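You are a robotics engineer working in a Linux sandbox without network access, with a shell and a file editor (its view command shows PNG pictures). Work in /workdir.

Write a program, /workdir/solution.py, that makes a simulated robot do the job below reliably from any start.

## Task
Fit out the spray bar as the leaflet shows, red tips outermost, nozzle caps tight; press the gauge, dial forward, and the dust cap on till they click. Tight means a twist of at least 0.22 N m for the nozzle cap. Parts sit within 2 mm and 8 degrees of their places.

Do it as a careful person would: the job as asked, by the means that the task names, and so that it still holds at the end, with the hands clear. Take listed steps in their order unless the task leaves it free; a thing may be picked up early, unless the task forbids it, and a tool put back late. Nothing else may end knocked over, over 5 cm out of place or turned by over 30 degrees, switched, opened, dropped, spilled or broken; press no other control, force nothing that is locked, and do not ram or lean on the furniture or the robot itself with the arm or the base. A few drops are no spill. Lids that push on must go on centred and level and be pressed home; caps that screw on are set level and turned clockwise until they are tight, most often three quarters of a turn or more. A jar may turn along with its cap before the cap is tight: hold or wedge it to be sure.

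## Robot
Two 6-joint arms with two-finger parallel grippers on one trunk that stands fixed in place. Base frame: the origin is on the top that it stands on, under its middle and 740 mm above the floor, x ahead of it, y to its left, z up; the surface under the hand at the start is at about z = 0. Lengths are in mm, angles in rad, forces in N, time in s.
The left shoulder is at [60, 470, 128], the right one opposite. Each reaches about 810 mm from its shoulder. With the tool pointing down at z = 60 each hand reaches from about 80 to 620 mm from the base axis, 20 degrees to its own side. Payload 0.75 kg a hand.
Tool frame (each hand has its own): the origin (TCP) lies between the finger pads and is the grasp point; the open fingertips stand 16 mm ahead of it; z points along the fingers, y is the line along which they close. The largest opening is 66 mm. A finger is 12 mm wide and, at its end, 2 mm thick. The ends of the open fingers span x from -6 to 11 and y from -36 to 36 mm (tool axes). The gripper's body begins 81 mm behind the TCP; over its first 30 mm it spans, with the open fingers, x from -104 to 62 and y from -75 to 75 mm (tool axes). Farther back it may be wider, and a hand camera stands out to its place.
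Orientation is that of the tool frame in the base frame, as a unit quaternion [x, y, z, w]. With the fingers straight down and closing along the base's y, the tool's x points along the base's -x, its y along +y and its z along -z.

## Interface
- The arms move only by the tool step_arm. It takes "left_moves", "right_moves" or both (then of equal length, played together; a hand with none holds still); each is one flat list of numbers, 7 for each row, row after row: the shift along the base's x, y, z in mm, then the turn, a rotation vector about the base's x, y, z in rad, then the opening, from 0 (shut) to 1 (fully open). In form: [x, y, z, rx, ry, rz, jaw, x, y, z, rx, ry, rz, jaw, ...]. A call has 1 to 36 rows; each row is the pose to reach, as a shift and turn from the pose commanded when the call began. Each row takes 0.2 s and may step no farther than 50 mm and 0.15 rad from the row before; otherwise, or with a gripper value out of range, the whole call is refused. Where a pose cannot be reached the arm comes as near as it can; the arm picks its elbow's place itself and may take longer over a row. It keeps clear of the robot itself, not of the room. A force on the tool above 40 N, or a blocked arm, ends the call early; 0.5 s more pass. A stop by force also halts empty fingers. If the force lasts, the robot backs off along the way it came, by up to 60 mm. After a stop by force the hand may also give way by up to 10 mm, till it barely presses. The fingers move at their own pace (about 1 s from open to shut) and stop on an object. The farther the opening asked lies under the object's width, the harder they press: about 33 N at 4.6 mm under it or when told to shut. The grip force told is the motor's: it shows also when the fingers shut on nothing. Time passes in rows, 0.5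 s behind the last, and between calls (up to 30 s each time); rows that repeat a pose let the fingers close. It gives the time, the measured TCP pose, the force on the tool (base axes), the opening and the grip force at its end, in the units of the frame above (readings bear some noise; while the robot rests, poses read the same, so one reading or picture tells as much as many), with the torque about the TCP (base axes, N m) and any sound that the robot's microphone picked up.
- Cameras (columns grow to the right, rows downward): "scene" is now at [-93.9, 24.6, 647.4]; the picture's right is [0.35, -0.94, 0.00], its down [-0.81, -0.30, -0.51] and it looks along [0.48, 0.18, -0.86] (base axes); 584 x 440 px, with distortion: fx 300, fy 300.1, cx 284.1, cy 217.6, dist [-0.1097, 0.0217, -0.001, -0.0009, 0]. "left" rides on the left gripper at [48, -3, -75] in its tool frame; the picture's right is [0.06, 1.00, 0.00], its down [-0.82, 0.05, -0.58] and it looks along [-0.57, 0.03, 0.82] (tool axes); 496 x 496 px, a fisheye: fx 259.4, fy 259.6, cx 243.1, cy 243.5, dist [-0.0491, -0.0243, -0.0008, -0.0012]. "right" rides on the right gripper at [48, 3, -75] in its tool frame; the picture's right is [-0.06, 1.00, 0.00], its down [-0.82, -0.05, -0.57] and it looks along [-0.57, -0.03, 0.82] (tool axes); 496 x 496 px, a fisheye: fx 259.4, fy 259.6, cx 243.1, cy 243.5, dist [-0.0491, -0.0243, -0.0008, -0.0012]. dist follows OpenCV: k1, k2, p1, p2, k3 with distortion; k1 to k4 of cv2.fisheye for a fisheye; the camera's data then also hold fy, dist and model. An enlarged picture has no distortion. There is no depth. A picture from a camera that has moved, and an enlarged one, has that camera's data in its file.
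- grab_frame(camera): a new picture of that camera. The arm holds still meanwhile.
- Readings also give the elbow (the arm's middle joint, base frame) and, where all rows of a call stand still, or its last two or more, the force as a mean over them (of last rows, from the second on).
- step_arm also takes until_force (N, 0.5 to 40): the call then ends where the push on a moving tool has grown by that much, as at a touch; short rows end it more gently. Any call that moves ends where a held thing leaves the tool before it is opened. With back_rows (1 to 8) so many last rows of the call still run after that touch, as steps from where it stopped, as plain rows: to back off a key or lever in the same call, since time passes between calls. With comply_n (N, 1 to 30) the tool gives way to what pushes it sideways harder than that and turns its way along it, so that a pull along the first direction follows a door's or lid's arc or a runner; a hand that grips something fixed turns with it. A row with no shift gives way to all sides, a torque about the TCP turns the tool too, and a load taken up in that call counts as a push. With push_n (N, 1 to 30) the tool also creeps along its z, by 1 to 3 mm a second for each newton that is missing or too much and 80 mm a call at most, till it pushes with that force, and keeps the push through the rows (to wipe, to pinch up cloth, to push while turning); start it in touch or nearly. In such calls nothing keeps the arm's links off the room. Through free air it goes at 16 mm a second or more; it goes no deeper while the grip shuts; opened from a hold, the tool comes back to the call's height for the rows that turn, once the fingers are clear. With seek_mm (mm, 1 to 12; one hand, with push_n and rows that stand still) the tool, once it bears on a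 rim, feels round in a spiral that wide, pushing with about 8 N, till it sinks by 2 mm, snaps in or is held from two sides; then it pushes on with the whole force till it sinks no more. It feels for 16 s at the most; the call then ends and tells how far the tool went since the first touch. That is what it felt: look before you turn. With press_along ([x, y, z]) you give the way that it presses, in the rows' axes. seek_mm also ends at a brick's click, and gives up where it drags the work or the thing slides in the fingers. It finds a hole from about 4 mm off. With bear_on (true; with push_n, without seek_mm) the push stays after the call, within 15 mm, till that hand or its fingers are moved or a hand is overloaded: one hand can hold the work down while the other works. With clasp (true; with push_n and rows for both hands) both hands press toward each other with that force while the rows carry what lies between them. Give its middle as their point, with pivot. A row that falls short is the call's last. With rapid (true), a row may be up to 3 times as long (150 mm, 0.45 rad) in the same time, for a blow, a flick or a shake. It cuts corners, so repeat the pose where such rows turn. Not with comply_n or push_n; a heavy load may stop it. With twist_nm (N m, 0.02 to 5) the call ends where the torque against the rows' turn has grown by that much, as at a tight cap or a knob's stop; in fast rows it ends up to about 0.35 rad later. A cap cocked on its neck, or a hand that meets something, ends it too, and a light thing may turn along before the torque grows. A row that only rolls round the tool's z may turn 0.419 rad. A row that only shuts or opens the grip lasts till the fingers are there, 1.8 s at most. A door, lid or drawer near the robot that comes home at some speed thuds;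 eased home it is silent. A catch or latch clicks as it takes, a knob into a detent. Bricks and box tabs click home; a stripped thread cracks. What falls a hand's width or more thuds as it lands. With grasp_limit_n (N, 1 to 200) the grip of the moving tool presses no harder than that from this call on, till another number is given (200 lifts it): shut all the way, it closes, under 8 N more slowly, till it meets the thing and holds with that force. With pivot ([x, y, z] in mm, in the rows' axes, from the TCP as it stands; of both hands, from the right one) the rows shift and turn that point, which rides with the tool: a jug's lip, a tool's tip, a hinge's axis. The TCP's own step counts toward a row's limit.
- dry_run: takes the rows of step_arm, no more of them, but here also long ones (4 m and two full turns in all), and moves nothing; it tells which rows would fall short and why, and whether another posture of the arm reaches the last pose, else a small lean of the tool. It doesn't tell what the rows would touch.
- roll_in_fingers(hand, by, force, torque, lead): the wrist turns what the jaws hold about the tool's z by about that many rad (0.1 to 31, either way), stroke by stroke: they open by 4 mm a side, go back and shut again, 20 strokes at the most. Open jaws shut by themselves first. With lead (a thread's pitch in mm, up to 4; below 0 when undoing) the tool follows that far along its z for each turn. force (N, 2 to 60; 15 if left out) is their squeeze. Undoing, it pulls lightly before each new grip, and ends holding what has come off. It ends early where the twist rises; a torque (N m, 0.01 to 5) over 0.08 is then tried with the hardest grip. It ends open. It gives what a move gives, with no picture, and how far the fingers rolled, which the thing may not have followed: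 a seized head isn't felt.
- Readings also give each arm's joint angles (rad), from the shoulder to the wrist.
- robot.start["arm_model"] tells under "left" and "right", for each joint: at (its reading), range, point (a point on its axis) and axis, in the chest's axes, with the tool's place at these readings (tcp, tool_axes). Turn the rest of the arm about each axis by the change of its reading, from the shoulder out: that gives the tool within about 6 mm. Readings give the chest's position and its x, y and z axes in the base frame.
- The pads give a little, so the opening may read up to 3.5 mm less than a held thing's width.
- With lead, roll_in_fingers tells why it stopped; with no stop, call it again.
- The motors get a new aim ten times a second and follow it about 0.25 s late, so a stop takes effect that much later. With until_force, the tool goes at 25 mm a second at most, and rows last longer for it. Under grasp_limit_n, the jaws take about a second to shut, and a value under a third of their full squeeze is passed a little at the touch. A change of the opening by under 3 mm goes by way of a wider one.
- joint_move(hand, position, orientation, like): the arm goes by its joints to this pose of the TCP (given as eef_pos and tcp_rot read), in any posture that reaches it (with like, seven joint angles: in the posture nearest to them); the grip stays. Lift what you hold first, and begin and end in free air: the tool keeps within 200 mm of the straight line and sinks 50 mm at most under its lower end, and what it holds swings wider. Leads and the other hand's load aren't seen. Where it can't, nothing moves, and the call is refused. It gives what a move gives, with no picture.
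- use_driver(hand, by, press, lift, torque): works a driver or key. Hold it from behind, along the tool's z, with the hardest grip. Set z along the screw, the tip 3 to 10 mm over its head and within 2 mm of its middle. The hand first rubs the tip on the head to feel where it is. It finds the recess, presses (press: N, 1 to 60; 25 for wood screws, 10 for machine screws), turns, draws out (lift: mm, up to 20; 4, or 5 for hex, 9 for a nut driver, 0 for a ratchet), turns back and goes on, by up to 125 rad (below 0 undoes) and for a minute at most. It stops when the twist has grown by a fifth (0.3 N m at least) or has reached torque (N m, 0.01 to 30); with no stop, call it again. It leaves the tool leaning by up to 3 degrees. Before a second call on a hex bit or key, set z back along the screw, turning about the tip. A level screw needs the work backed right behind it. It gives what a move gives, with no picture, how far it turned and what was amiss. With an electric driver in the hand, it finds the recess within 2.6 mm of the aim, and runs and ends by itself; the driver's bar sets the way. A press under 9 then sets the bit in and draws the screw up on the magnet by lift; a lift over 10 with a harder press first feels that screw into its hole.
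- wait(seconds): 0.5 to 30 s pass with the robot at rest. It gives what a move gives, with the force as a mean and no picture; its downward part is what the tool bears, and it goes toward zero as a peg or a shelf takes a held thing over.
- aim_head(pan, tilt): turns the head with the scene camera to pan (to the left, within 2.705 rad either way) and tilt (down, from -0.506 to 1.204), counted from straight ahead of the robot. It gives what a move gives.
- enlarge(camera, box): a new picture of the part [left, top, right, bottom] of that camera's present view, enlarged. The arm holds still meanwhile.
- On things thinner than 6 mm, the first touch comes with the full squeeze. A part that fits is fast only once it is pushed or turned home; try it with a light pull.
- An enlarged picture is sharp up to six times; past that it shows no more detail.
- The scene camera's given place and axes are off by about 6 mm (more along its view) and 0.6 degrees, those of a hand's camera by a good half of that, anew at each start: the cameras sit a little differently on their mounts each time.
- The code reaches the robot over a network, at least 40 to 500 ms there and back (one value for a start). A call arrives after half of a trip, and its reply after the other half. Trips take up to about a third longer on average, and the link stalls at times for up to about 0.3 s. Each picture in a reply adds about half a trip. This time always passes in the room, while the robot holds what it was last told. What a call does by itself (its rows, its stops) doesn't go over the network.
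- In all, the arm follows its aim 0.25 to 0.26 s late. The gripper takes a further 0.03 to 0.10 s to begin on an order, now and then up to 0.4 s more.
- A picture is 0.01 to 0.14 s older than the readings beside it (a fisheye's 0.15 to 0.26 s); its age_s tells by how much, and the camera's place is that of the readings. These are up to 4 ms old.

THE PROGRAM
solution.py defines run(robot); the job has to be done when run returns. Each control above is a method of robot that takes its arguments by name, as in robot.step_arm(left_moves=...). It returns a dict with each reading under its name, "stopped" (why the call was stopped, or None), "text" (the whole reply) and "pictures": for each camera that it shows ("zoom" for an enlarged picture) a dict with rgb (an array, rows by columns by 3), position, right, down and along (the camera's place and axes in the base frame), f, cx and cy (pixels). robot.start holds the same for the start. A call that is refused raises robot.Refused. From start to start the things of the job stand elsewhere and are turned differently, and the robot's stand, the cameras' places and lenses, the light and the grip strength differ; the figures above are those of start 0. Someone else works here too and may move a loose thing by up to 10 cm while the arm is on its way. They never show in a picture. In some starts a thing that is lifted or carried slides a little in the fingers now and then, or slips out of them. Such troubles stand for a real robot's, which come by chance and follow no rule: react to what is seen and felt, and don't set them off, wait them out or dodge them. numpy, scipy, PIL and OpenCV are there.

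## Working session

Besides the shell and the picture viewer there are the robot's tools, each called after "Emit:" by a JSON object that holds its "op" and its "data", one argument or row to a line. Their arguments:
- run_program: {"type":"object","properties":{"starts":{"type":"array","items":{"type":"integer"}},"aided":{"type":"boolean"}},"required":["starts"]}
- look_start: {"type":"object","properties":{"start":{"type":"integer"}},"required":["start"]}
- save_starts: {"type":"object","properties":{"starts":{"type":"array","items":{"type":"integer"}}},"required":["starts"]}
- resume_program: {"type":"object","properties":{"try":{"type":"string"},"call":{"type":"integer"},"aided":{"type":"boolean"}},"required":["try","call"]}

Start 0 reads:
clock: 0.0
left_eef_pos: [285.5, 306.3, 351.6]
left_tcp_rot: [0.001, 1.0, 0.003, -0.003]
left_wrist_force: [-0.9, -0.5, 0.9]
left_moment: [0.07, 0.01, 0.03]
left_opening: 66.0
left_grip_force: 0.1
left_joint angles: [0.628, -0.183, 0.0, 1.353, 0.0, 1.979, 0.627]
left_elbow: [62.9, 468.0, 434.1]
right_eef_pos: [395.5, -470.1, 204.4]
right_tcp_rot: [-0.002, 1.0, -0.001, -0.005]
right_wrist_force: [-0.4, 0.3, -1.0]
right_moment: [-0.03, -0.05, 0.03]
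right_opening: 66.0
right_grip_force: 0.0
right_joint angles: [0.0, -0.068, 0.0, 1.73, -0.002, 1.492, -0.003]
right_elbow: [99.2, -470.2, 431.1]
chest position: [0.1, 0.0, 128.0]
chest axes: [[1.0, 0.0, 0.0], [0.0, 1.0, 0.0], [0.0, 0.0, 1.0]]
head pan, tilt: [0.356, 1.033]
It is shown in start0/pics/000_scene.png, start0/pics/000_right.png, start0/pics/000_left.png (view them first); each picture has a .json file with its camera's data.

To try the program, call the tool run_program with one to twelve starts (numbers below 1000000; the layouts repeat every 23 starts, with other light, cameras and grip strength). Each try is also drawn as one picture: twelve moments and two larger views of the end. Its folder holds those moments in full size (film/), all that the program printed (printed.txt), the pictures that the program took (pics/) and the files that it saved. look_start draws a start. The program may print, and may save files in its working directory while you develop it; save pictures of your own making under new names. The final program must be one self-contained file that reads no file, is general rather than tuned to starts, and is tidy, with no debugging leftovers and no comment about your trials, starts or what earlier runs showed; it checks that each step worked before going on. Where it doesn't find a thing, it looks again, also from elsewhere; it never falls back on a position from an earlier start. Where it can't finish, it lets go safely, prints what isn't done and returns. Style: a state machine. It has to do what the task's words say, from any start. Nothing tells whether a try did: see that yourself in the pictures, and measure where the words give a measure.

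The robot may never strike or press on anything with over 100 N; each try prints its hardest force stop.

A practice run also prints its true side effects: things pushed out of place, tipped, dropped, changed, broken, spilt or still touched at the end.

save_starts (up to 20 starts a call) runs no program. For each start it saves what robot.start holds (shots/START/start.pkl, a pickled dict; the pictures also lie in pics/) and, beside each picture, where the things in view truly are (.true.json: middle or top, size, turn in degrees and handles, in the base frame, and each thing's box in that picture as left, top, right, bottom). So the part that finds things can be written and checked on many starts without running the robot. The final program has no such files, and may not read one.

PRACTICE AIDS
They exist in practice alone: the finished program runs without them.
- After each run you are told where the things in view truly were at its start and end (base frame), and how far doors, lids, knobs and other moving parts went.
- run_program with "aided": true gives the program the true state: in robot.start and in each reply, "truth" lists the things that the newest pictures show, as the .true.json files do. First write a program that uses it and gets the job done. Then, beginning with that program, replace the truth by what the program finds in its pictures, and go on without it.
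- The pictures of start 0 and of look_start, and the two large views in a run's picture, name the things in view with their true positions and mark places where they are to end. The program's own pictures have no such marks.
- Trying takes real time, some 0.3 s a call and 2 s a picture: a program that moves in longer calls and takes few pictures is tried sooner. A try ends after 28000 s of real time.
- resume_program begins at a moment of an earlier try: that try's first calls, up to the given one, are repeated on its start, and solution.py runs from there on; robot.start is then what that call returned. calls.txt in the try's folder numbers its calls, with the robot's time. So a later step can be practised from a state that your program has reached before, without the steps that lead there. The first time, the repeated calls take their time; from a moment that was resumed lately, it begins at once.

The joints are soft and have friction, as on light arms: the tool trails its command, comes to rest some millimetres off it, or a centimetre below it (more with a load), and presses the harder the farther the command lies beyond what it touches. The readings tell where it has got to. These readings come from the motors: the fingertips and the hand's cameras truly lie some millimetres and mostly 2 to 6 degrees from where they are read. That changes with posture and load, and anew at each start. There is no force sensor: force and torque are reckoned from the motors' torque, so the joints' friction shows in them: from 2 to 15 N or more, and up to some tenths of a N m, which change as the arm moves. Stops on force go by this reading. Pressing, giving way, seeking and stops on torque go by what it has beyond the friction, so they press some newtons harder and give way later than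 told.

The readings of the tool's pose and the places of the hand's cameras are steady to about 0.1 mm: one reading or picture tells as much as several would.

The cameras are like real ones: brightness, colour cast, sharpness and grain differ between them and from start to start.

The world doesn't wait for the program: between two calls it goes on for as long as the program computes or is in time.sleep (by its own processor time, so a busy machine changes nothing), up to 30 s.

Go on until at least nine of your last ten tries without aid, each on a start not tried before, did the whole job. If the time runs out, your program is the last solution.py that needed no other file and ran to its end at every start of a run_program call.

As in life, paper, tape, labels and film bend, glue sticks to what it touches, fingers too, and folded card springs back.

```bash
cd /workdir; ls -laR . | head -50; cat start0/pics/*.json; nproc; free -g; python3 -c "import cv2, numpy, scipy; print(cv2.__version__, numpy.__version__, scipy.__version__)"; python3 --version
```

```text
.:
total 16
drwxr-xr-x  4 agent agent 4096 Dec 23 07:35 .
drwxr-xr-x 22 root  root  4096 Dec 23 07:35 ..
drwxr-xr-x  2 agent agent 4096 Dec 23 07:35 pics
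drwxr-xr-x  3 agent agent 4096 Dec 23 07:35 start0

./pics:
total 8
drwxr-xr-x 2 agent agent 4096 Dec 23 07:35 .
drwxr-xr-x 4 agent agent 4096 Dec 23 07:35 ..

./start0:
total 12
drwxr-xr-x 3 agent agent 4096 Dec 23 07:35 .
drwxr-xr-x 4 agent agent 4096 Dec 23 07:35 ..
drwxr-xr-x 2 agent agent 4096 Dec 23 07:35 pics

./start0/pics:
total 968
drwxr-xr-x 2 agent agent   4096 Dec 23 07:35 .
drwxr-xr-x 3 agent agent   4096 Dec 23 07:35 ..
-rw-r--r-- 1 agent agent    273 Jan  1  1970 000_left.json
-rw-r--r-- 1 agent agent 387001 Jan  1  1970 000_left.png
-rw-r--r-- 1 agent agent    276 Jan  1  1970 000_right.json
-rw-r--r-- 1 agent agent 253351 Jan  1  1970 000_right.png
-rw-r--r-- 1 agent agent    273 Jan  1  1970 000_scene.json
-rw-r--r-- 1 agent agent 324343 Jan  1  1970 000_scene.png
{"position": [238.0, 304.0, 426.2], "right": [-0.0579, 0.9983, 0.005], "down": [0.8192, 0.0446, 0.5718], "along": [0.5706, 0.0372, -0.8204], "f": 259.4, "cx": 243.1, "cy": 243.5, "fy": 259.6, "dist": [-0.0491, -0.0243, -0.0008, -0.0012], "model": "fisheye", "age_s": 0.236}{"position": [348.7, -466.7, 281.1], "right": [0.0563, 0.9984, -0.002], "down": [0.8226, -0.0452, 0.5669], "along": [0.5659, -0.0336, -0.8238], "f": 259.4, "cx": 243.1, "cy": 243.5, "fy": 259.6, "dist": [-0.0491, -0.0243, -0.0008, -0.0012], "model": "fisheye", "age_s": 0.247}{"position": [-93.9, 24.6, 647.4], "right": [0.3483, -0.9374, 0.0], "down": [-0.8056, -0.2993, -0.5113], "along": [0.4793, 0.1781, -0.8594], "f": 300.0, "cx": 284.1, "cy": 217.6, "fy": 300.1, "dist": [-0.1097, 0.0217, -0.001, -0.0009, 0], "model": "radial", "age_s": 0.023}2
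               total        used        free      shared  buff/cache   available
Mem:               3           0           3           0           0           3
Swap:              0           0           0
4.12.0 2.3.5 1.16.1
Python 3.13.15
```

View /workdir/start0/pics/000_scene.png

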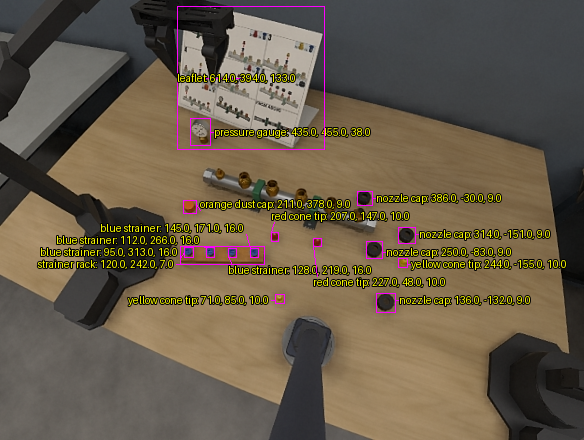

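View /workdir/start0/pics/000_right.png

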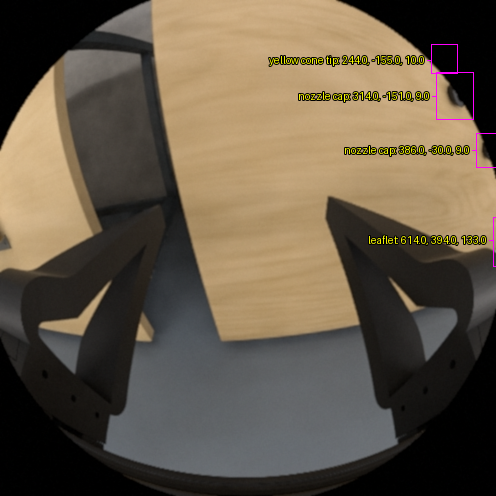

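View /workdir/start0/pics/000_left.png

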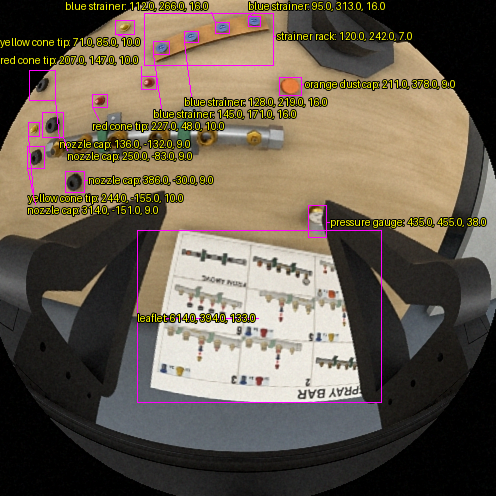

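Emit:
{"op": "save_starts", "data": {
  "starts": [0,1,2,3,4,5,6,7,8,9,10,11,12,13,14,15,16,17,18,19]
}}

```text
shots/0: start.pkl, pics/000_scene.true.json, pics/000_right.true.json, pics/000_left.true.json
shots/1: start.pkl, pics/000_scene.true.json, pics/000_right.true.json, pics/000_left.true.json
shots/2: start.pkl, pics/000_scene.true.json, pics/000_right.true.json, pics/000_left.true.json
shots/3: start.pkl, pics/000_scene.true.json, pics/000_right.true.json, pics/000_left.true.json
shots/4: start.pkl, pics/000_scene.true.json, pics/000_right.true.json, pics/000_left.true.json
shots/5: start.pkl, pics/000_scene.true.json, pics/000_right.true.json, pics/000_left.true.json
shots/6: start.pkl, pics/000_scene.true.json, pics/000_right.true.json, pics/000_left.true.json
shots/7: start.pkl, pics/000_scene.true.json, pics/000_right.true.json, pics/000_left.true.json
shots/8: start.pkl, pics/000_scene.true.json, pics/000_right.true.json, pics/000_left.true.json
shots/9: start.pkl, pics/000_scene.true.json, pics/000_right.true.json, pics/000_left.true.json
shots/10: start.pkl, pics/000_scene.true.json, pics/000_right.true.json, pics/000_left.true.json
shots/11: start.pkl, pics/000_scene.true.json, pics/000_right.true.json, pics/000_left.true.json
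shots/12: start.pkl, pics/000_scene.true.json, pics/000_right.true.json, pics/000_left.true.json
shots/13: start.pkl, pics/000_scene.true.json, pics/000_right.true.json, pics/000_left.true.json
shots/14: start.pkl, pics/000_scene.true.json, pics/000_right.true.json, pics/000_left.true.json
shots/15: start.pkl, pics/000_scene.true.json, pics/000_right.true.json, pics/000_left.true.json
shots/16: start.pkl, pics/000_scene.true.json, pics/000_right.true.json, pics/000_left.true.json
shots/17: start.pkl, pics/000_scene.true.json, pics/000_right.true.json, pics/000_left.true.json
shots/18: start.pkl, pics/000_scene.true.json, pics/000_right.true.json, pics/000_left.true.json
shots/19: start.pkl, pics/000_scene.true.json, pics/000_right.true.json, pics/000_left.true.json
```

Emit:
{"op": "look_start", "data": {
  "start": 1
}}

```text
clock: 0.0
left_eef_pos: [291.2, 383.5, 340.3]
left_tcp_rot: [0.0, 1.0, 0.002, -0.004]
left_wrist_force: [0.6, 0.9, 0.7]
left_moment: [0.04, -0.02, 0.01]
left_opening: 66.0
left_grip_force: 0.0
left_joint angles: [0.358, -0.298, 0.0, 1.503, -0.002, 1.948, 0.358]
left_elbow: [31.0, 481.0, 431.9]
right_eef_pos: [396.0, -469.7, 204.7]
right_tcp_rot: [-0.002, 1.0, -0.001, -0.005]
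right_wrist_force: [0.0, -0.1, -1.0]
right_moment: [0.01, 0.02, -0.05]
right_opening: 66.0
right_grip_force: 0.1
right_joint angles: [0.002, -0.066, 0.0, 1.728, -0.002, 1.491, -0.003]
right_elbow: [99.0, -470.0, 431.0]
chest position: [0.1, 0.0, 128.0]
chest axes: [[1.0, 0.0, 0.0], [0.0, 1.0, 0.0], [0.0, 0.0, 1.0]]
head pan, tilt: [0.375, 0.941]
pictures: runs/002_start1/pics/000_scene.png, runs/002_start1/pics/000_right.png, runs/002_start1/pics/000_left.png
```

```bash
cd /workdir; cat shots/0/pics/000_scene.true.json; echo; python3 -c "
import pickle,numpy as np
d=pickle.load(open('shots/0/start.pkl','rb'))
for k,v in d.items():
    if k=='pictures':
        for c,p in v.items():
            print(c,{kk:(vv.shape if hasattr(vv,'shape') and kk=='rgb' else vv) for kk,vv in p.items()})
    else: print(k,repr(v))
"
```

```text
{"time_s": 0.0, "things": [{"name": "blue strainer", "centre": [95.0, 313.0, 16.0], "size": [19.0, 19.0, 22.0], "yaw": -71.0, "tilt": 0, "foot_top_z": [5.0, 27.0], "box": [184, 247, 193, 257]}, {"name": "blue strainer", "centre": [112.0, 266.0, 16.0], "size": [19.0, 19.0, 22.0], "yaw": -71.0, "tilt": 0, "foot_top_z": [5.0, 27.0], "box": [206, 247, 214, 257]}, {"name": "blue strainer", "centre": [128.0, 219.0, 16.0], "size": [19.0, 19.0, 22.0], "yaw": -71.0, "tilt": 0, "foot_top_z": [5.0, 27.0], "box": [228, 248, 236, 257]}, {"name": "blue strainer", "centre": [145.0, 171.0, 16.0], "size": [19.0, 19.0, 22.0], "yaw": -71.0, "tilt": 0, "foot_top_z": [5.0, 27.0], "box": [250, 248, 258, 257]}, {"name": "red cone tip", "centre": [207.0, 147.0, 10.0], "size": [19.0, 19.0, 19.0], "yaw": -57.0, "tilt": 0, "foot_top_z": [0.0, 19.0], "box": [271, 232, 278, 241]}, {"name": "yellow cone tip", "centre": [71.0, 85.0, 10.0], "size": [19.0, 19.0, 19.0], "yaw": -64.0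, "tilt": 0, "foot_top_z": [0.0, 19.0], "box": [275, 294, 284, 303]}, {"name": "yellow cone tip", "centre": [244.0, -155.0, 10.0], "size": [19.0, 19.0, 19.0], "yaw": -68.0, "tilt": 0, "foot_top_z": [0.0, 19.0], "box": [398, 258, 407, 267]}, {"name": "red cone tip", "centre": [227.0, 48.0, 10.0], "size": [19.0, 19.0, 19.0], "yaw": -79.0, "tilt": 0, "foot_top_z": [0.0, 19.0], "box": [313, 238, 321, 246]}, {"name": "nozzle cap", "centre": [136.0, -132.0, 9.0], "size": [35.0, 33.0, 18.0], "yaw": -85.0, "tilt": 0, "foot_top_z": [0.0, 18.0], "box": [376, 293, 395, 312]}, {"name": "nozzle cap", "centre": [250.0, -83.0, 9.0], "size": [35.0, 33.0, 18.0], "yaw": -102.0, "tilt": 0, "foot_top_z": [0.0, 18.0], "box": [366, 241, 382, 258]}, {"name": "nozzle cap", "centre": [386.0, -30.0, 9.0], "size": [35.0, 33.0, 18.0], "yaw": -71.0, "tilt": 0, "foot_top_z": [0.0, 18.0], "box": [357, 191, 372, 205]}, {"name": "nozzle cap", "centre": [314.0, -151.0, 9.0], "size": [35.0, 33.0, 18.0], "yaw": -117.0, "tilt": 0, "foot_top_z": [0.0, 18.0], "box": [398, 227, 415, 243]}, {"name": "pressure gauge", "centre": [435.0, 455.0, 38.0], "size": [50.0, 25.0, 75.0], "yaw": -81.0, "tilt": 0, "foot_top_z": [0.0, 75.0], "box": [190, 118, 210, 145]}, {"name": "orange dust cap", "centre": [211.0, 378.0, 9.0], "size": [28.0, 27.0, 18.0], "yaw": -79.0, "tilt": 0, "foot_top_z": [0.0, 19.0], "box": [183, 200, 196, 213]}, {"name": "strainer rack", "centre": [120.0, 242.0, 7.0], "size": [190.0, 36.0, 14.0], "yaw": -71.0, "tilt": 0, "foot_top_z": [0.0, 14.0], "box": [180, 246, 264, 264]}, {"name": "leaflet", "centre": [614.0, 394.0, 133.0], "size": [420.0, 193.0, 265.0], "yaw": -98.0, "tilt": 0, "foot_top_z": [0.0, 265.0], "box": [177, 6, 324, 149]}]}
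stopped None
text 'clock: 0.0\nleft_eef_pos: [285.5, 306.3, 351.6]\nleft_tcp_rot: [0.001, 1.0, 0.003, -0.003]\nleft_wrist_force: [-0.9, -0.5, 0.9]\nleft_moment: [0.07, 0.01, 0.03]\nleft_opening: 66.0\nleft_grip_force: 0.1\nleft_joint angles: [0.628, -0.183, 0.0, 1.353, 0.0, 1.979, 0.627]\nleft_elbow: [62.9, 468.0, 434.1]\nright_eef_pos: [395.5, -470.1, 204.4]\nright_tcp_rot: [-0.002, 1.0, -0.001, -0.005]\nright_wrist_force: [-0.4, 0.3, -1.0]\nright_moment: [-0.03, -0.05, 0.03]\nright_opening: 66.0\nright_grip_force: 0.0\nright_joint angles: [0.0, -0.068, 0.0, 1.73, -0.002, 1.492, -0.003]\nright_elbow: [99.2, -470.2, 431.1]\nchest position: [0.1, 0.0, 128.0]\nchest axes: [[1.0, 0.0, 0.0], [0.0, 1.0, 0.0], [0.0, 0.0, 1.0]]\nhead pan, tilt: [0.356, 1.033]'
clock 0.0
left_eef_pos [285.5, 306.3, 351.6]
left_tcp_rot [0.001, 1.0, 0.003, -0.003]
left_wrist_force [-0.9, -0.5, 0.9]
left_moment [0.07, 0.01, 0.03]
left_opening 66.0
left_grip_force 0.1
left_joint angles [0.628, -0.183, 0.0, 1.353, 0.0, 1.979, 0.627]
left_elbow [62.9, 468.0, 434.1]
right_eef_pos [395.5, -470.1, 204.4]
right_tcp_rot [-0.002, 1.0, -0.001, -0.005]
right_wrist_force [-0.4, 0.3, -1.0]
right_moment [-0.03, -0.05, 0.03]
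right_opening 66.0
right_grip_force 0.0
right_joint angles [0.0, -0.068, 0.0, 1.73, -0.002, 1.492, -0.003]
right_elbow [99.2, -470.2, 431.1]
chest position [0.1, 0.0, 128.0]
chest axes [[1.0, 0.0, 0.0], [0.0, 1.0, 0.0], [0.0, 0.0, 1.0]]
head pan, tilt [0.356, 1.033]
scene {'position': array([-93.9,  24.6, 647.4]), 'right': array([ 0.3483, -0.9374,  0.    ]), 'down': array([-0.8056, -0.2993, -0.5113]), 'along': array([ 0.4793,  0.1781, -0.8594]), 'f': 300.0, 'cx': 284.1, 'cy': 217.6, 'fy': 300.1, 'dist': array([-0.1097,  0.0217, -0.001 , -0.0009,  0.    ]), 'model': 'radial', 'age_s': 0.023, 'rgb': (440, 584, 3)}
right {'position': array([ 348.7, -466.7,  281.1]), 'right': array([ 0.0563,  0.9984, -0.002 ]), 'down': array([ 0.8226, -0.0452,  0.5669]), 'along': array([ 0.5659, -0.0336, -0.8238]), 'f': 259.4, 'cx': 243.1, 'cy': 243.5, 'fy': 259.6, 'dist': array([-0.0491, -0.0243, -0.0008, -0.0012]), 'model': 'fisheye', 'age_s': 0.247, 'rgb': (496, 496, 3)}
left {'position': array([238. , 304. , 426.2]), 'right': array([-0.0579,  0.9983,  0.005 ]), 'down': array([0.8192, 0.0446, 0.5718]), 'along': array([ 0.5706,  0.0372, -0.8204]), 'f': 259.4, 'cx': 243.1, 'cy': 243.5, 'fy': 259.6, 'dist': array([-0.0491, -0.0243, -0.0008, -0.0012]), 'model': 'fisheye', 'age_s': 0.236, 'rgb': (496, 496, 3)}
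arm_model {'left': {'at': [0.62884, -0.18326, 0.0, 1.35246, -0.00052, 1.98008, 0.62622], 'range': [[-3.05433, 3.05433], [-1.81514, 1.22173], [0.0, 0.0], [0.03491, 3.10669], [-3.05433, 3.05433], [-1.8326, 2.19911], [-3.05433, 3.05433]], 'point': [[60.0, 470.0, -48.0], [60.0, 470.0, 0.0], [60.0, 470.0, 0.0], [63.1, 467.7, 305.9], [212.0, 359.4, 384.0], [286.4, 305.3, 423.1], [285.8, 305.8, 318.4]], 'axis': [[0.0, 0.0, -1.0], [0.5882, 0.8087, 0.0], [0.0, 0.0, 0.0], [0.5882, 0.8087, 0.0], [-0.7444, 0.5414, -0.3909], [0.588, 0.8089, 0.0005], [0.0059, -0.0049, 1.0]], 'slides': [False, False, False, False, False, False, False], 'tcp': [285.4, 306.3, 223.4], 'tool_axes': [[-1.0, 0.0016, 0.0051], [0.0016, 1.0, 0.0049], [-0.0051, 0.0049, -1.0]]}, 'right': {'at': [0.0007, -0.06789, 0.0, 1.72927, -0.0014, 1.49191, -0.00384], 'range': [[-3.05433, 3.05433], [-1.81514, 1.22173], [0.0, 0.0], [0.03491, 3.10669], [-3.05433, 3.05433], [-1.8326, 2.19911], [-3.05433, 3.05433]], 'point': [[60.0, -470.0, -48.0], [60.0, -470.0, 0.0], [60.0, -470.0, 0.0], [99.1, -470.0, 303.4], [298.3, -469.8, 285.3], [397.8, -469.8, 276.2], [396.6, -469.9, 171.5]], 'axis': [[0.0, 0.0, 1.0], [-0.0007, 1.0, 0.0], [0.0, 0.0, 0.0], [-0.0007, 1.0, 0.0], [0.9959, 0.0007, -0.0905], [-0.0008, 1.0, -0.0014], [-0.0116, -0.0014, -0.9999]], 'slides': [False, False, False, False, False, False, False], 'tcp': [395.6, -470.1, 76.5], 'tool_axes': [[-0.9999, -0.0039, 0.0108], [-0.0039, 1.0, -0.0014], [-0.0108, -0.0014, -0.9999]]}}
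```

View /workdir/runs/002_start1/pics/000_scene.png

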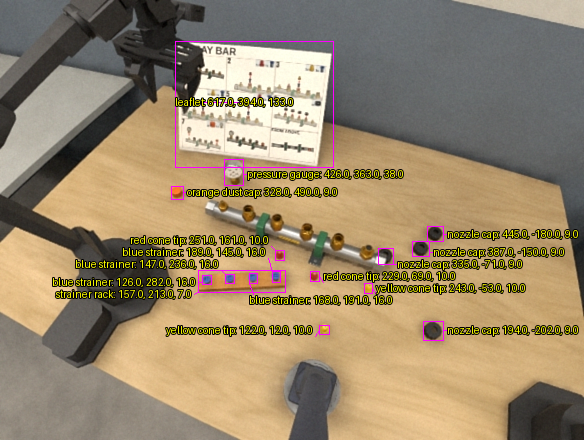

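```bash
cd /workdir; cat > solution.py <<'EOF'
import numpy as np
from PIL import Image
def run(robot):
    s=robot.start
    print(s.get('truth'))
    # move left hand out of the way
    rows=[]
    for i in range(1,6): rows+= [-10*i,30*i,0,0,0,0,1]
    r=robot.step_arm(left_moves=rows)
    print(r['text']); print(r.keys()); print(r['pictures'].keys())
    for box in ([170,0,330,150],[170,20,250,90],[250,20,330,90],[170,70,250,140],[250,70,330,140],[190,155,290,230],[285,175,385,250],[175,220,275,295],[170,105,230,155],[350,215,425,270]):
        r=robot.enlarge(camera='scene',box=box)
        p=r['pictures']['zoom']
        print(box,{k:(v.shape if k=='rgb' else v) for k,v in p.items()})
    print(r['text'])
EOF
python3 -c "
from PIL import Image
W=Image.new('RGB',(584*3,440*3))
for i in range(9):
    W.paste(Image.open(f'shots/{i}/pics/000_scene.png'),((i%3)*584,(i//3)*440))
W.save('/tmp/m.png')
W=Image.new('RGB',(584*4,440*3))
for i in range(11):
    W.paste(Image.open(f'shots/{i+9}/pics/000_scene.png'),((i%4)*584,(i//4)*440))
W.save('/tmp/m2.png')
"
```

```text
(no output)
```

Emit:
{"op": "run_program", "data": {
  "starts": [0],
  "aided": true
}}

```text
start 0: the program ran to its end; ended at 6 s after 11 calls; force stops 0; side effects: none; picture: runs/003_start0/film.png
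truly, at the start (base frame, mm): blue strainer middle [95.0, 313.0, 16.0], turned -71.0 degrees; blue strainer middle [112.0, 266.0, 16.0], turned -71.0 degrees; blue strainer middle [128.0, 219.0, 16.0], turned -71.0 degrees; blue strainer middle [145.0, 171.0, 16.0], turned -71.0 degrees; red cone tip middle [207.0, 147.0, 10.0], turned -57.0 degrees; yellow cone tip middle [71.0, 85.0, 10.0], turned -64.0 degrees; yellow cone tip middle [244.0, -155.0, 10.0], turned -68.0 degrees; red cone tip middle [227.0, 48.0, 10.0], turned -79.0 degrees; nozzle cap middle [136.0, -132.0, 9.0], turned -85.0 degrees; nozzle cap middle [250.0, -83.0, 9.0], turned -102.0 degrees; nozzle cap middle [386.0, -30.0, 9.0], turned -71.0 degrees; nozzle cap middle [314.0, -151.0, 9.0], turned -117.0 degrees; pressure gauge middle [435.0, 455.0, 38.0], turned -81.0 degrees; orange dust cap middle [211.0, 378.0, 9.0], turned -79.0 degrees; strainer rack middle [120.0, 242.0, 7.0], turned -71.0 degrees; leaflet middle [614.0, 394.0, 133.0], turned -98.0 degrees
truly, at the end (base frame, mm): blue strainer middle [95.0, 313.0, 16.0], turned -71.0 degrees; blue strainer middle [112.0, 266.0, 16.0], turned -71.0 degrees; blue strainer middle [128.0, 219.0, 16.0], turned -71.0 degrees; blue strainer middle [145.0, 171.0, 16.0], turned -71.0 degrees; red cone tip middle [207.0, 147.0, 10.0], turned -57.0 degrees; yellow cone tip middle [71.0, 85.0, 10.0], turned -64.0 degrees; yellow cone tip middle [244.0, -155.0, 10.0], turned -68.0 degrees; red cone tip middle [227.0, 48.0, 10.0], turned -79.0 degrees; nozzle cap middle [136.0, -132.0, 9.0], turned -85.0 degrees; nozzle cap middle [250.0, -83.0, 9.0], turned -102.0 degrees; nozzle cap middle [386.0, -30.0, 9.0], turned -71.0 degrees; nozzle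 cap middle [314.0, -151.0, 9.0], turned -117.0 degrees; pressure gauge middle [435.0, 455.0, 38.0], turned -81.0 degrees; orange dust cap middle [211.0, 378.0, 9.0], turned -79.0 degrees; strainer rack middle [120.0, 242.0, 7.0], turned -71.0 degrees
0] {'position': array([-93.9,  24.6, 647.4]), 'right': array([ 0.3483, -0.9374,  0.    ]), 'down': array([-0.8056, -0.2993, -0.5113]), 'along': array([ 0.4793,  0.1781, -0.8594]), 'f': 1663.8, 'cx': 724.6, 'cy': 1164.2, 'age_s': 0.03, 'rgb': (443, 584, 3)}
[250, 20, 330, 90] {'position': array([-93.9,  24.6, 647.4]), 'right': array([ 0.3483, -0.9374,  0.    ]), 'down': array([-0.8056, -0.2993, -0.5113]), 'along': array([ 0.4793,  0.1781, -0.8594]), 'f': 1715.4, 'cx': 255.4, 'cy': 1186.0, 'age_s': 0.027, 'rgb': (443, 584, 3)}
[170, 70, 250, 140] {'position': array([-93.9,  24.6, 647.4]), 'right': array([ 0.3483, -0.9374,  0.    ]), 'down': array([-0.8056, -0.2993, -0.5113]), 'along': array([ 0.4793,  0.1781, -0.8594]), 'f': 1761.3, 'cx': 741.5, 'cy': 901.9, 'age_s': 0.023, 'rgb': (443, 584, 3)}
[250, 70, 330, 140] {'position': array([-93.9,  24.6, 647.4]), 'right': array([ 0.3483, -0.9374,  0.    ]), 'down': array([-0.8056, -0.2993, -0.5113]), 'along': array([ 0.4793,  0.1781, -0.8594]), 'f': 1805.0, 'cx': 254.9, 'cy': 912.7, 'age_s': 0.033, 'rgb': (443, 584, 3)}
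[190, 155, 290, 230] {'position': array([-93.9,  24.6, 647.4]), 'right': array([ 0.3483, -0.9374,  0.    ]), 'down': array([-0.8056, -0.2993, -0.5113]), 'along': array([ 0.4793,  0.1781, -0.8594]), 'f': 1728.4, 'cx': 549.6, 'cy': 367.7, 'age_s': 0.042, 'rgb': (443, 584, 3)}
[285, 175, 385, 250] {'position': array([-93.9,  24.6, 647.4]), 'right': array([ 0.3483, -0.9374,  0.    ]), 'down': array([-0.8056, -0.2993, -0.5113]), 'along': array([ 0.4793,  0.1781, -0.8594]), 'f': 1725.1, 'cx': -5.1, 'cy': 250.8, 'age_s': 0.039, 'rgb': (443, 584, 3)}
[175, 220, 275, 295] {'position': array([-93.9,  24.6, 647.4]), 'right': array([ 0.3483, -0.9374,  0.    ]), 'down': array([-0.8056, -0.2993, -0.5113]), 'along': array([ 0.4793,  0.1781, -0.8594]), 'f': 1712.1, 'cx': 636.0, 'cy': -11.5, 'age_s': 0.045, 'rgb': (443, 584, 3)}
[170, 105, 230, 155] {'position': array([-93.9,  24.6, 647.4]), 'right': array([ 0.3483, -0.9374,  0.    ]), 'down': array([-0.8056, -0.2993, -0.5113]), 'along': array([ 0.4793,  0.1781, -0.8594]), 'f': 2513.8, 'cx': 1012.5, 'cy': 970.9, 'age_s': 0.041, 'rgb': (443, 584, 3)}
[350, 215, 425, 270] {'position': array([-93.9,  24.6, 647.4]), 'right': array([ 0.3483, -0.9374,  0.    ]), 'down': array([-0.8056, -0.2993, -0.5113]), 'along': array([ 0.4793,  0.1781, -0.8594]), 'f': 2221.0, 'cx': -490.9, 'cy': 31.0, 'age_s': 0.048, 'rgb': (443, 584, 3)}
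7.40 times; it has an f, cx and cy of its own
```

View /tmp/m.png

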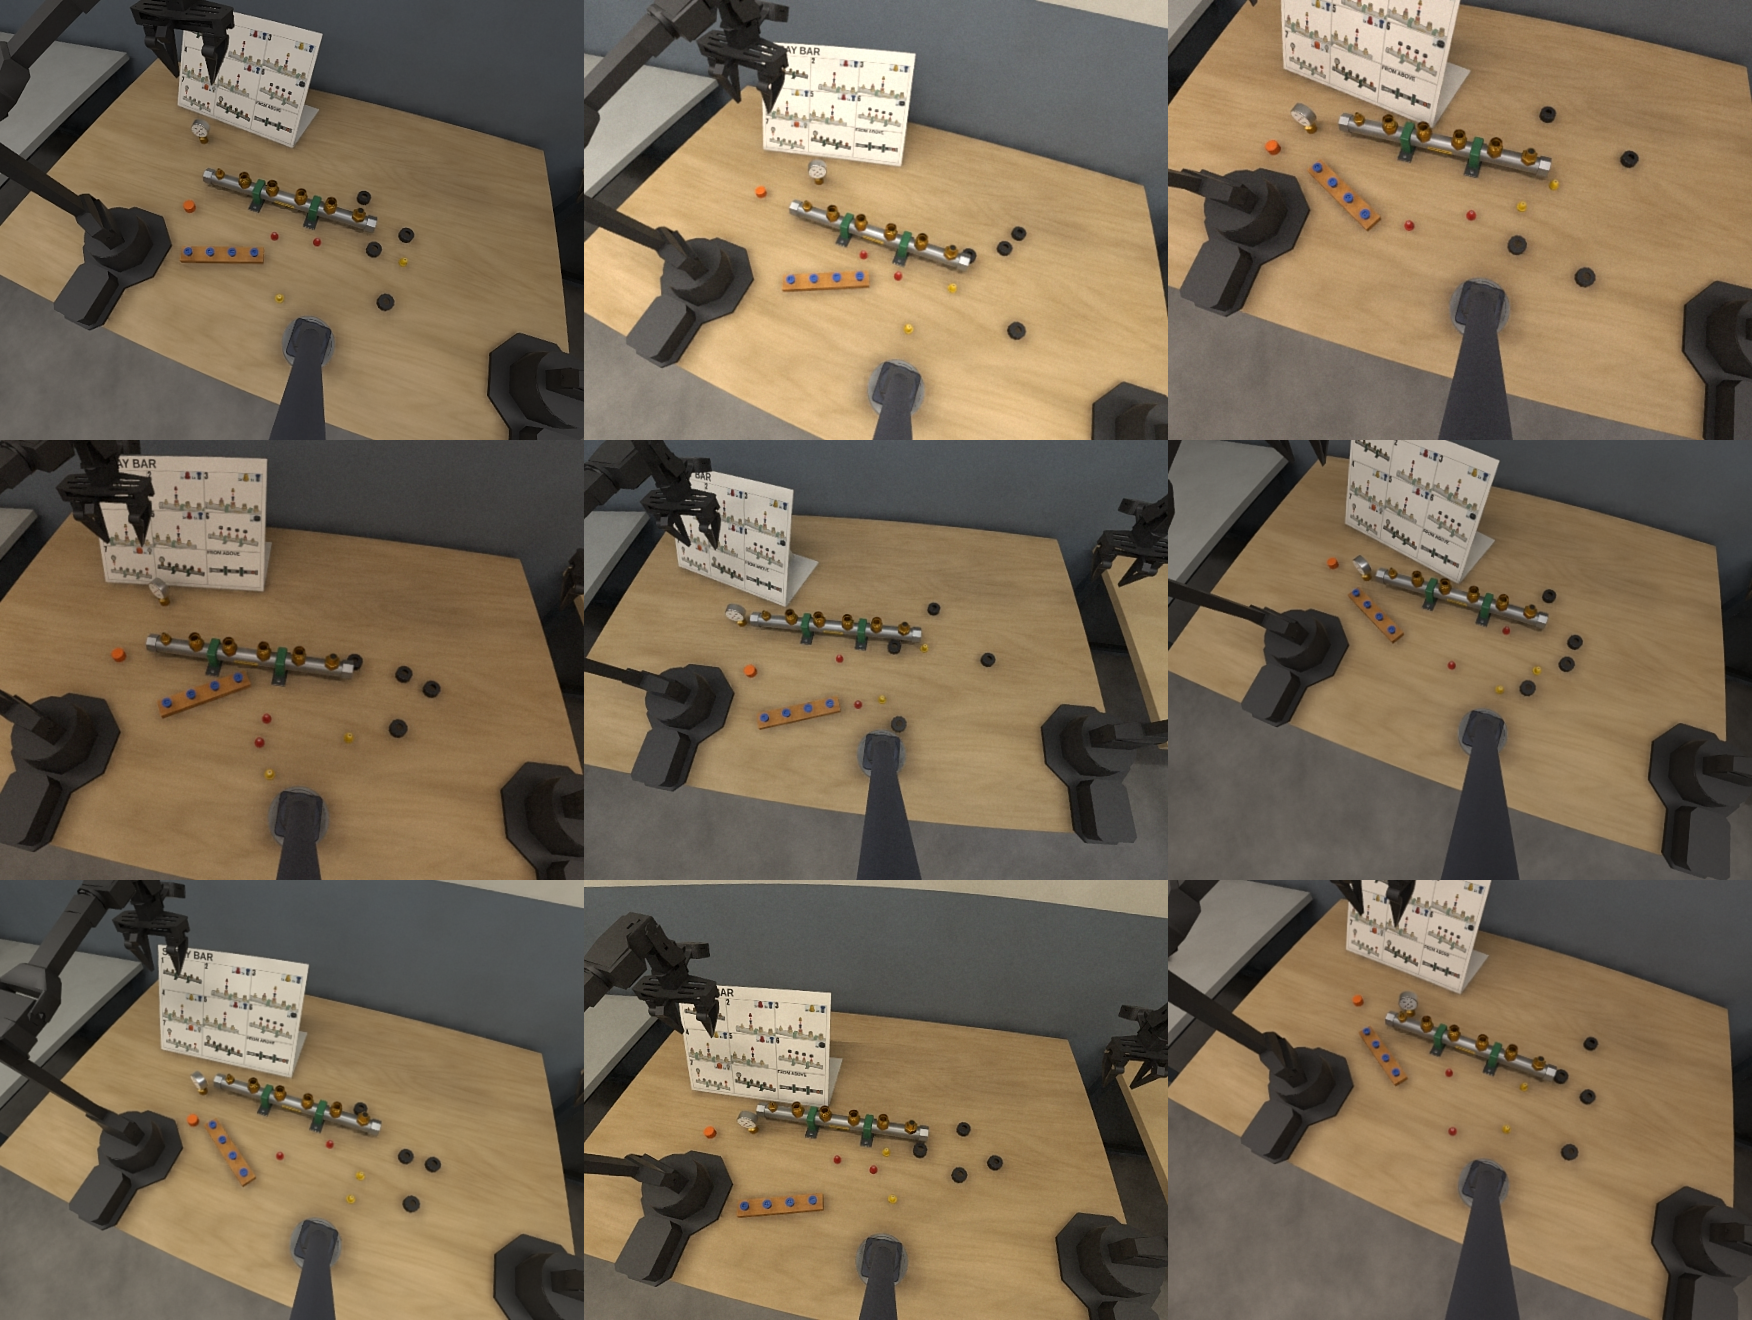

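View /tmp/m2.png

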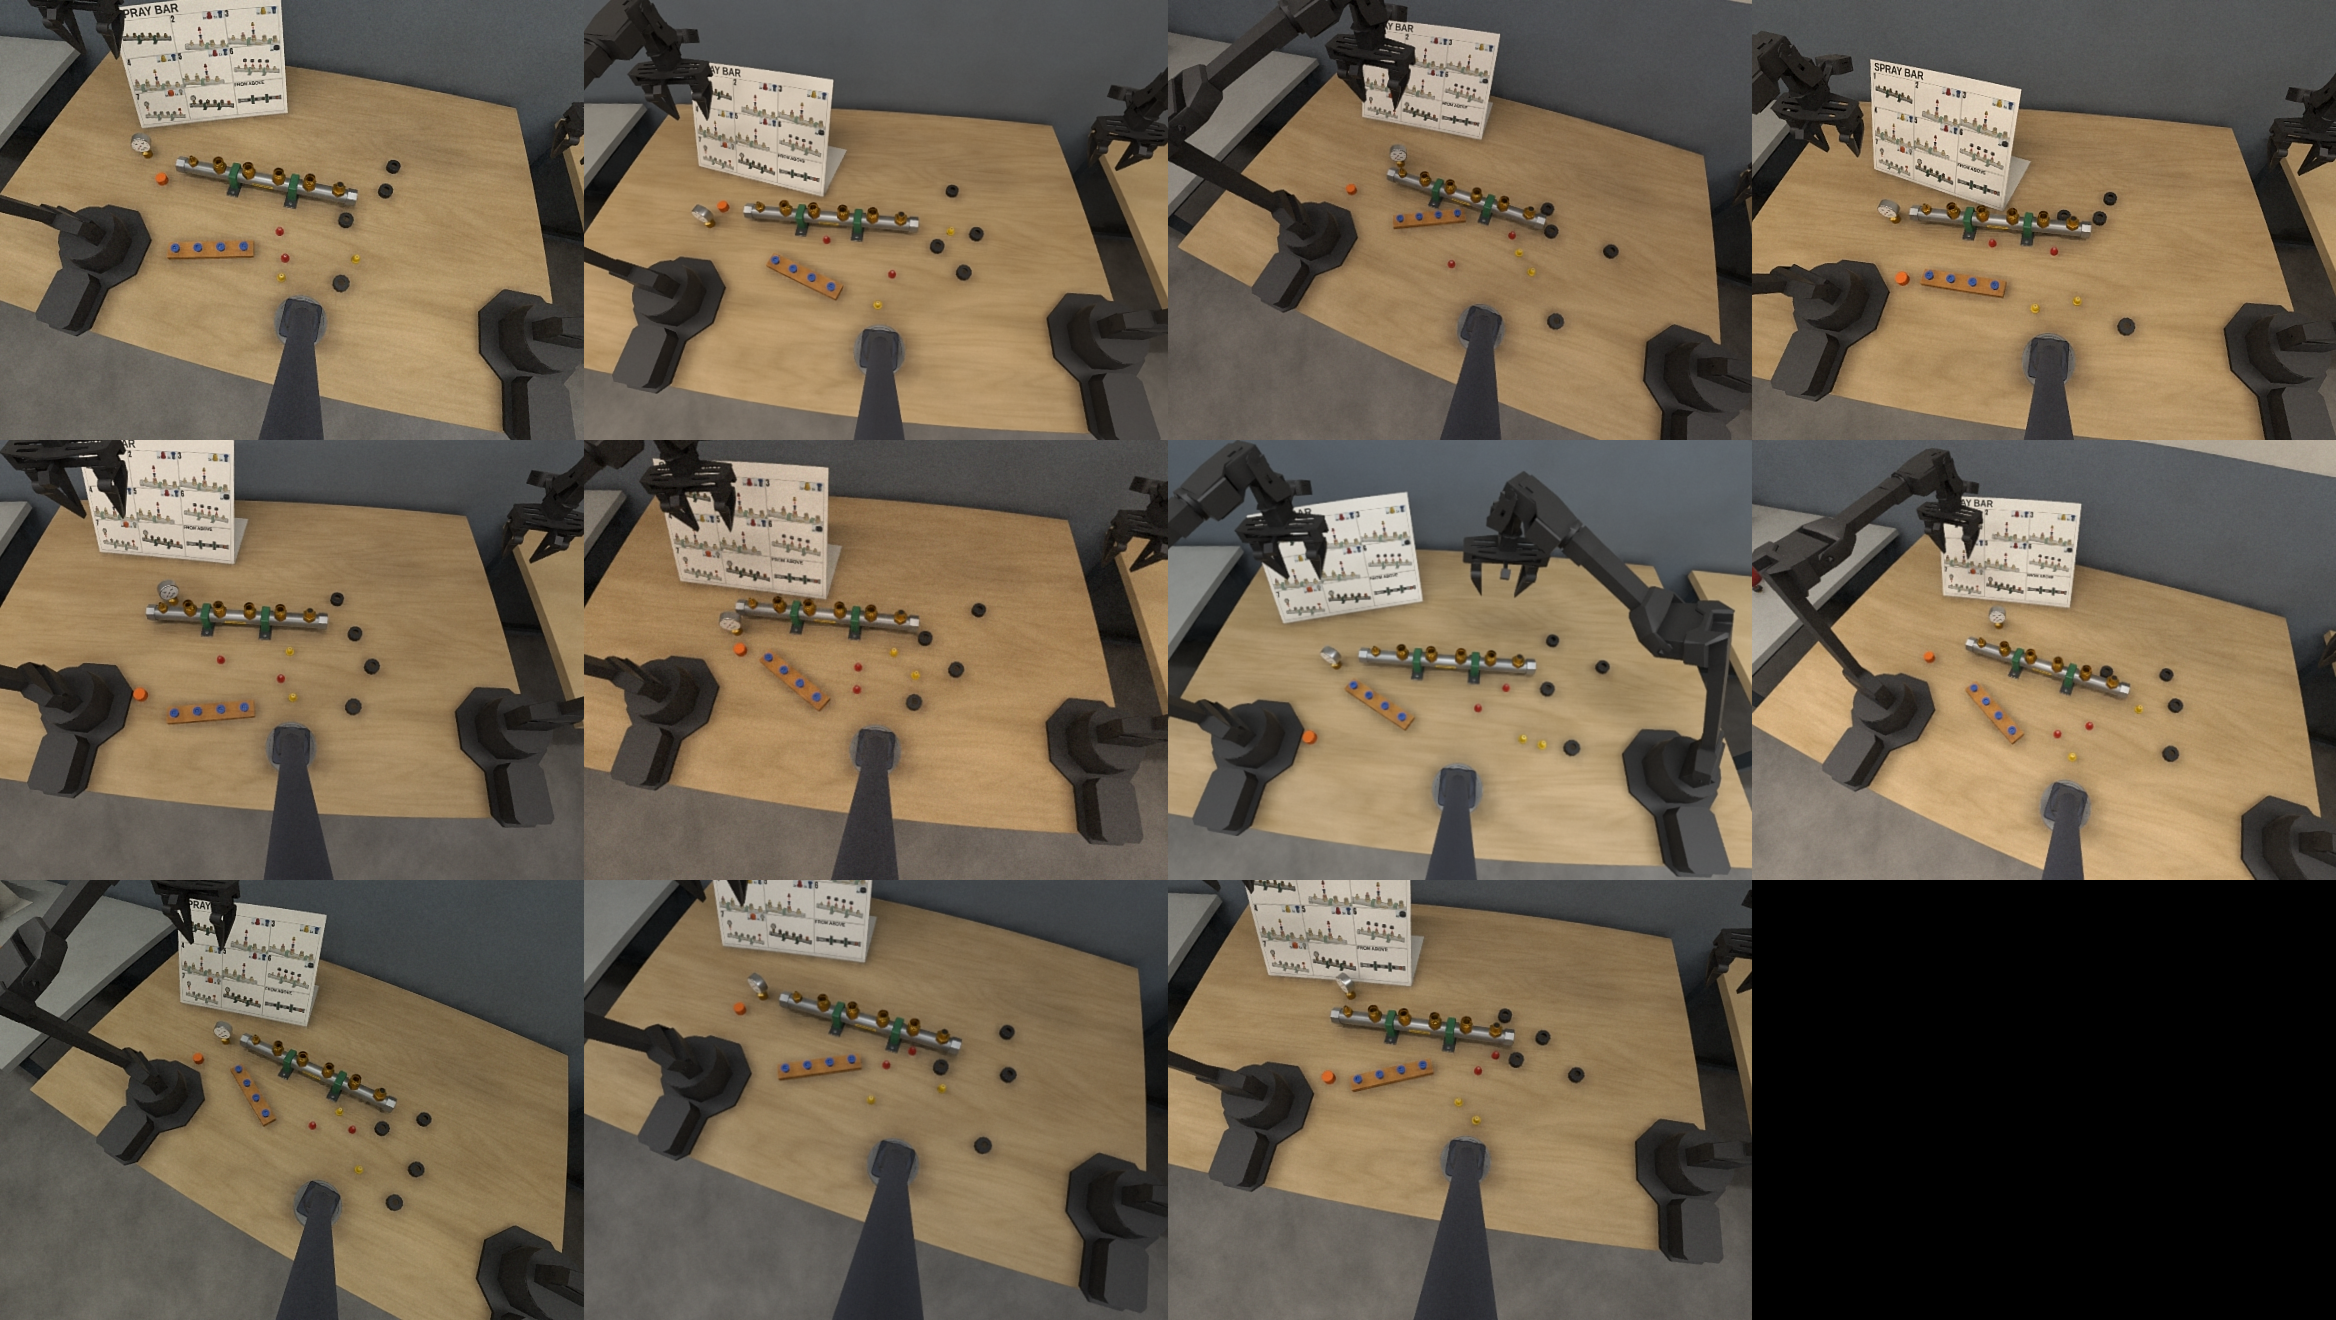

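```bash
cd /workdir; ls runs/003_start0 runs/003_start0/pics; head -c 5000 runs/003_start0/printed.txt | tail -c 2400; cat runs/003_start0/calls.txt
```

```text
runs/003_start0:
calls.txt
film
film.png
pics
printed.txt
solution.py

runs/003_start0/pics:
000_left.json
000_left.png
000_right.json
000_right.png
000_scene.json
000_scene.png
002_zoom.json
002_zoom.png
003_zoom.json
003_zoom.png
004_zoom.json
004_zoom.png
005_zoom.json
005_zoom.png
006_zoom.json
006_zoom.png
007_zoom.json
007_zoom.png
008_zoom.json
008_zoom.png
009_zoom.json
009_zoom.png
011_zoom.json
011_zoom.png
012_zoom.json
012_zoom.png
wrist_force: [1.0, 0.1, 2.6]
right_moment: [0.05, 0.29, 0.05]
right_opening: 66.0
right_grip_force: 0.1
right_joint angles: [0.002, -0.068, 0.0, 1.73, -0.002, 1.491, -0.003]
right_elbow: [99.2, -470.2, 431.1]
left joints allow a turn about the tool's z of: [2.967, -2.967]
chest position: [0.1, 0.0, 128.0]
chest axes: [[1.0, 0.0, 0.0], [0.0, 1.0, 0.0], [0.0, 0.0, 1.0]]
head pan, tilt: [0.356, 1.033]
dict_keys(['stopped', 'text', 'clock', 'left_eef_pos', 'left_tcp_rot', 'left_wrist_force', 'left_moment', 'left_opening', 'left_grip_force', 'left_joint angles', 'left_elbow', 'right_eef_pos', 'right_tcp_rot', 'right_wrist_force', 'right_moment', 'right_opening', 'right_grip_force', 'right_joint angles', 'right_elbow', "left joints allow a turn about the tool's z of", 'chest position', 'chest axes', 'head pan, tilt', 'truth', 'pictures'])
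dict_keys([])
[170, 0, 330, 150] {'position': array([-93.9,  24.6, 647.4]), 'right': array([ 0.3483, -0.9374,  0.    ]), 'down': array([-0.8056, -0.2993, -0.5113]), 'along': array([ 0.4793,  0.1781, -0.8594]), 'f': 802.9, 'cx': 390.3, 'cy': 624.8, 'age_s': 0.048, 'rgb': (443, 584, 3)}
[170, 20, 250, 90] {'position': array([-93.9,  24.6, 647.4]), 'right': array([ 0.3483, -0.9374,  0.    ]), 'down': array([-0.8056, -0.2993, -0.5113]), 'along': array([ 0.4793,  0.1781, -0.8594]), 'f': 1663.8, 'cx': 724.6, 'cy': 1164.2, 'age_s': 0.03, 'rgb': (443, 584, 3)}
[250, 20, 330, 90] {'position': array([-93.9,  24.6, 647.4]), 'right': array([ 0.3483, -0.9374,  0.    ]), 'down': array([-0.8056, -0.2993, -0.5113]), 'along': array([ 0.4793,  0.1781, -0.8594]), 'f': 1715.4, 'cx': 255.4, 'cy': 1186.0, 'age_s': 0.027, 'rgb': (443, 584, 3)}
[170, 70, 250, 140] {'position': array([-93.9,  24.6, 647.4]), 'right': array([ 0.3483, -0.9374,  0.    ]), 'down': array([-0.8056, -0.2993, -0.5113]), 'along': array([ 0.4793,  0.1781, -0.8594]), 'f': 1761.3, 'cx': 741.5, 'cy': 901.9, 'age_s': 0.023, 'rgb': (443, 584, 3)}
[250, 70, 330, 140] {'position': array([-93.9,  24.6, 647.4]), 'right': array([ 0.3483, -0.9374,  0.    ]), 'down': array([-0.8056, -0.2993, -0.5113]), 'along': array([ 0.4793,  0.1781, -0.8594]), 'f': 1805.0, 'cx': 254.9, 'cy': 912.7, 'age_s': 0.033, 'rgb': (443, 584, 3)}
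[190, 155, 290, 230] {'position': array([-93.9,  24.6, 647.4]), 'right': array([ 0.3483, -0.9374,  0.    ]), 'down': array([-0.8056, -0.2993, -0.5113]), 'along': array([ 0.471 1.7 s step_arm
2 2.0 s enlarge
3 2.5 s enlarge
4 2.9 s enlarge
5 3.4 s enlarge
6 3.8 s enlarge
7 4.2 s enlarge
8 4.6 s enlarge
9 5.1 s enlarge
10 5.5 s enlarge
11 5.9 s enlarge
```

```bash
cd /workdir; cat > /tmp/mont.py <<'EOF'
import sys
from PIL import Image
def mont(files,out,cols=3,scale=1.0):
    ims=[Image.open(f).convert('RGB') for f in files]
    w=max(i.width for i in ims);h=max(i.height for i in ims)
    rows=(len(ims)+cols-1)//cols
    W=Image.new('RGB',(w*cols,h*rows))
    for k,i in enumerate(ims): W.paste(i,((k%cols)*w,(k//cols)*h))
    if scale!=1: W=W.resize((int(W.width*scale),int(W.height*scale)),Image.LANCZOS)
    W.save(out)
if __name__=='__main__':
    mont(sys.argv[4:],sys.argv[1],int(sys.argv[2]),float(sys.argv[3]))
EOF
mkdir -p tools; cp /tmp/mont.py tools/; cd runs/003_start0/pics; python3 /tmp/mont.py /tmp/m.png 2 1.3 003_zoom.png 004_zoom.png 005_zoom.png 006_zoom.png; python3 /tmp/mont.py /tmp/m2.png 3 1 002_zoom.png 007_zoom.png 008_zoom.png 009_zoom.png 011_zoom.png 012_zoom.png
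```

```text
(no output)
```

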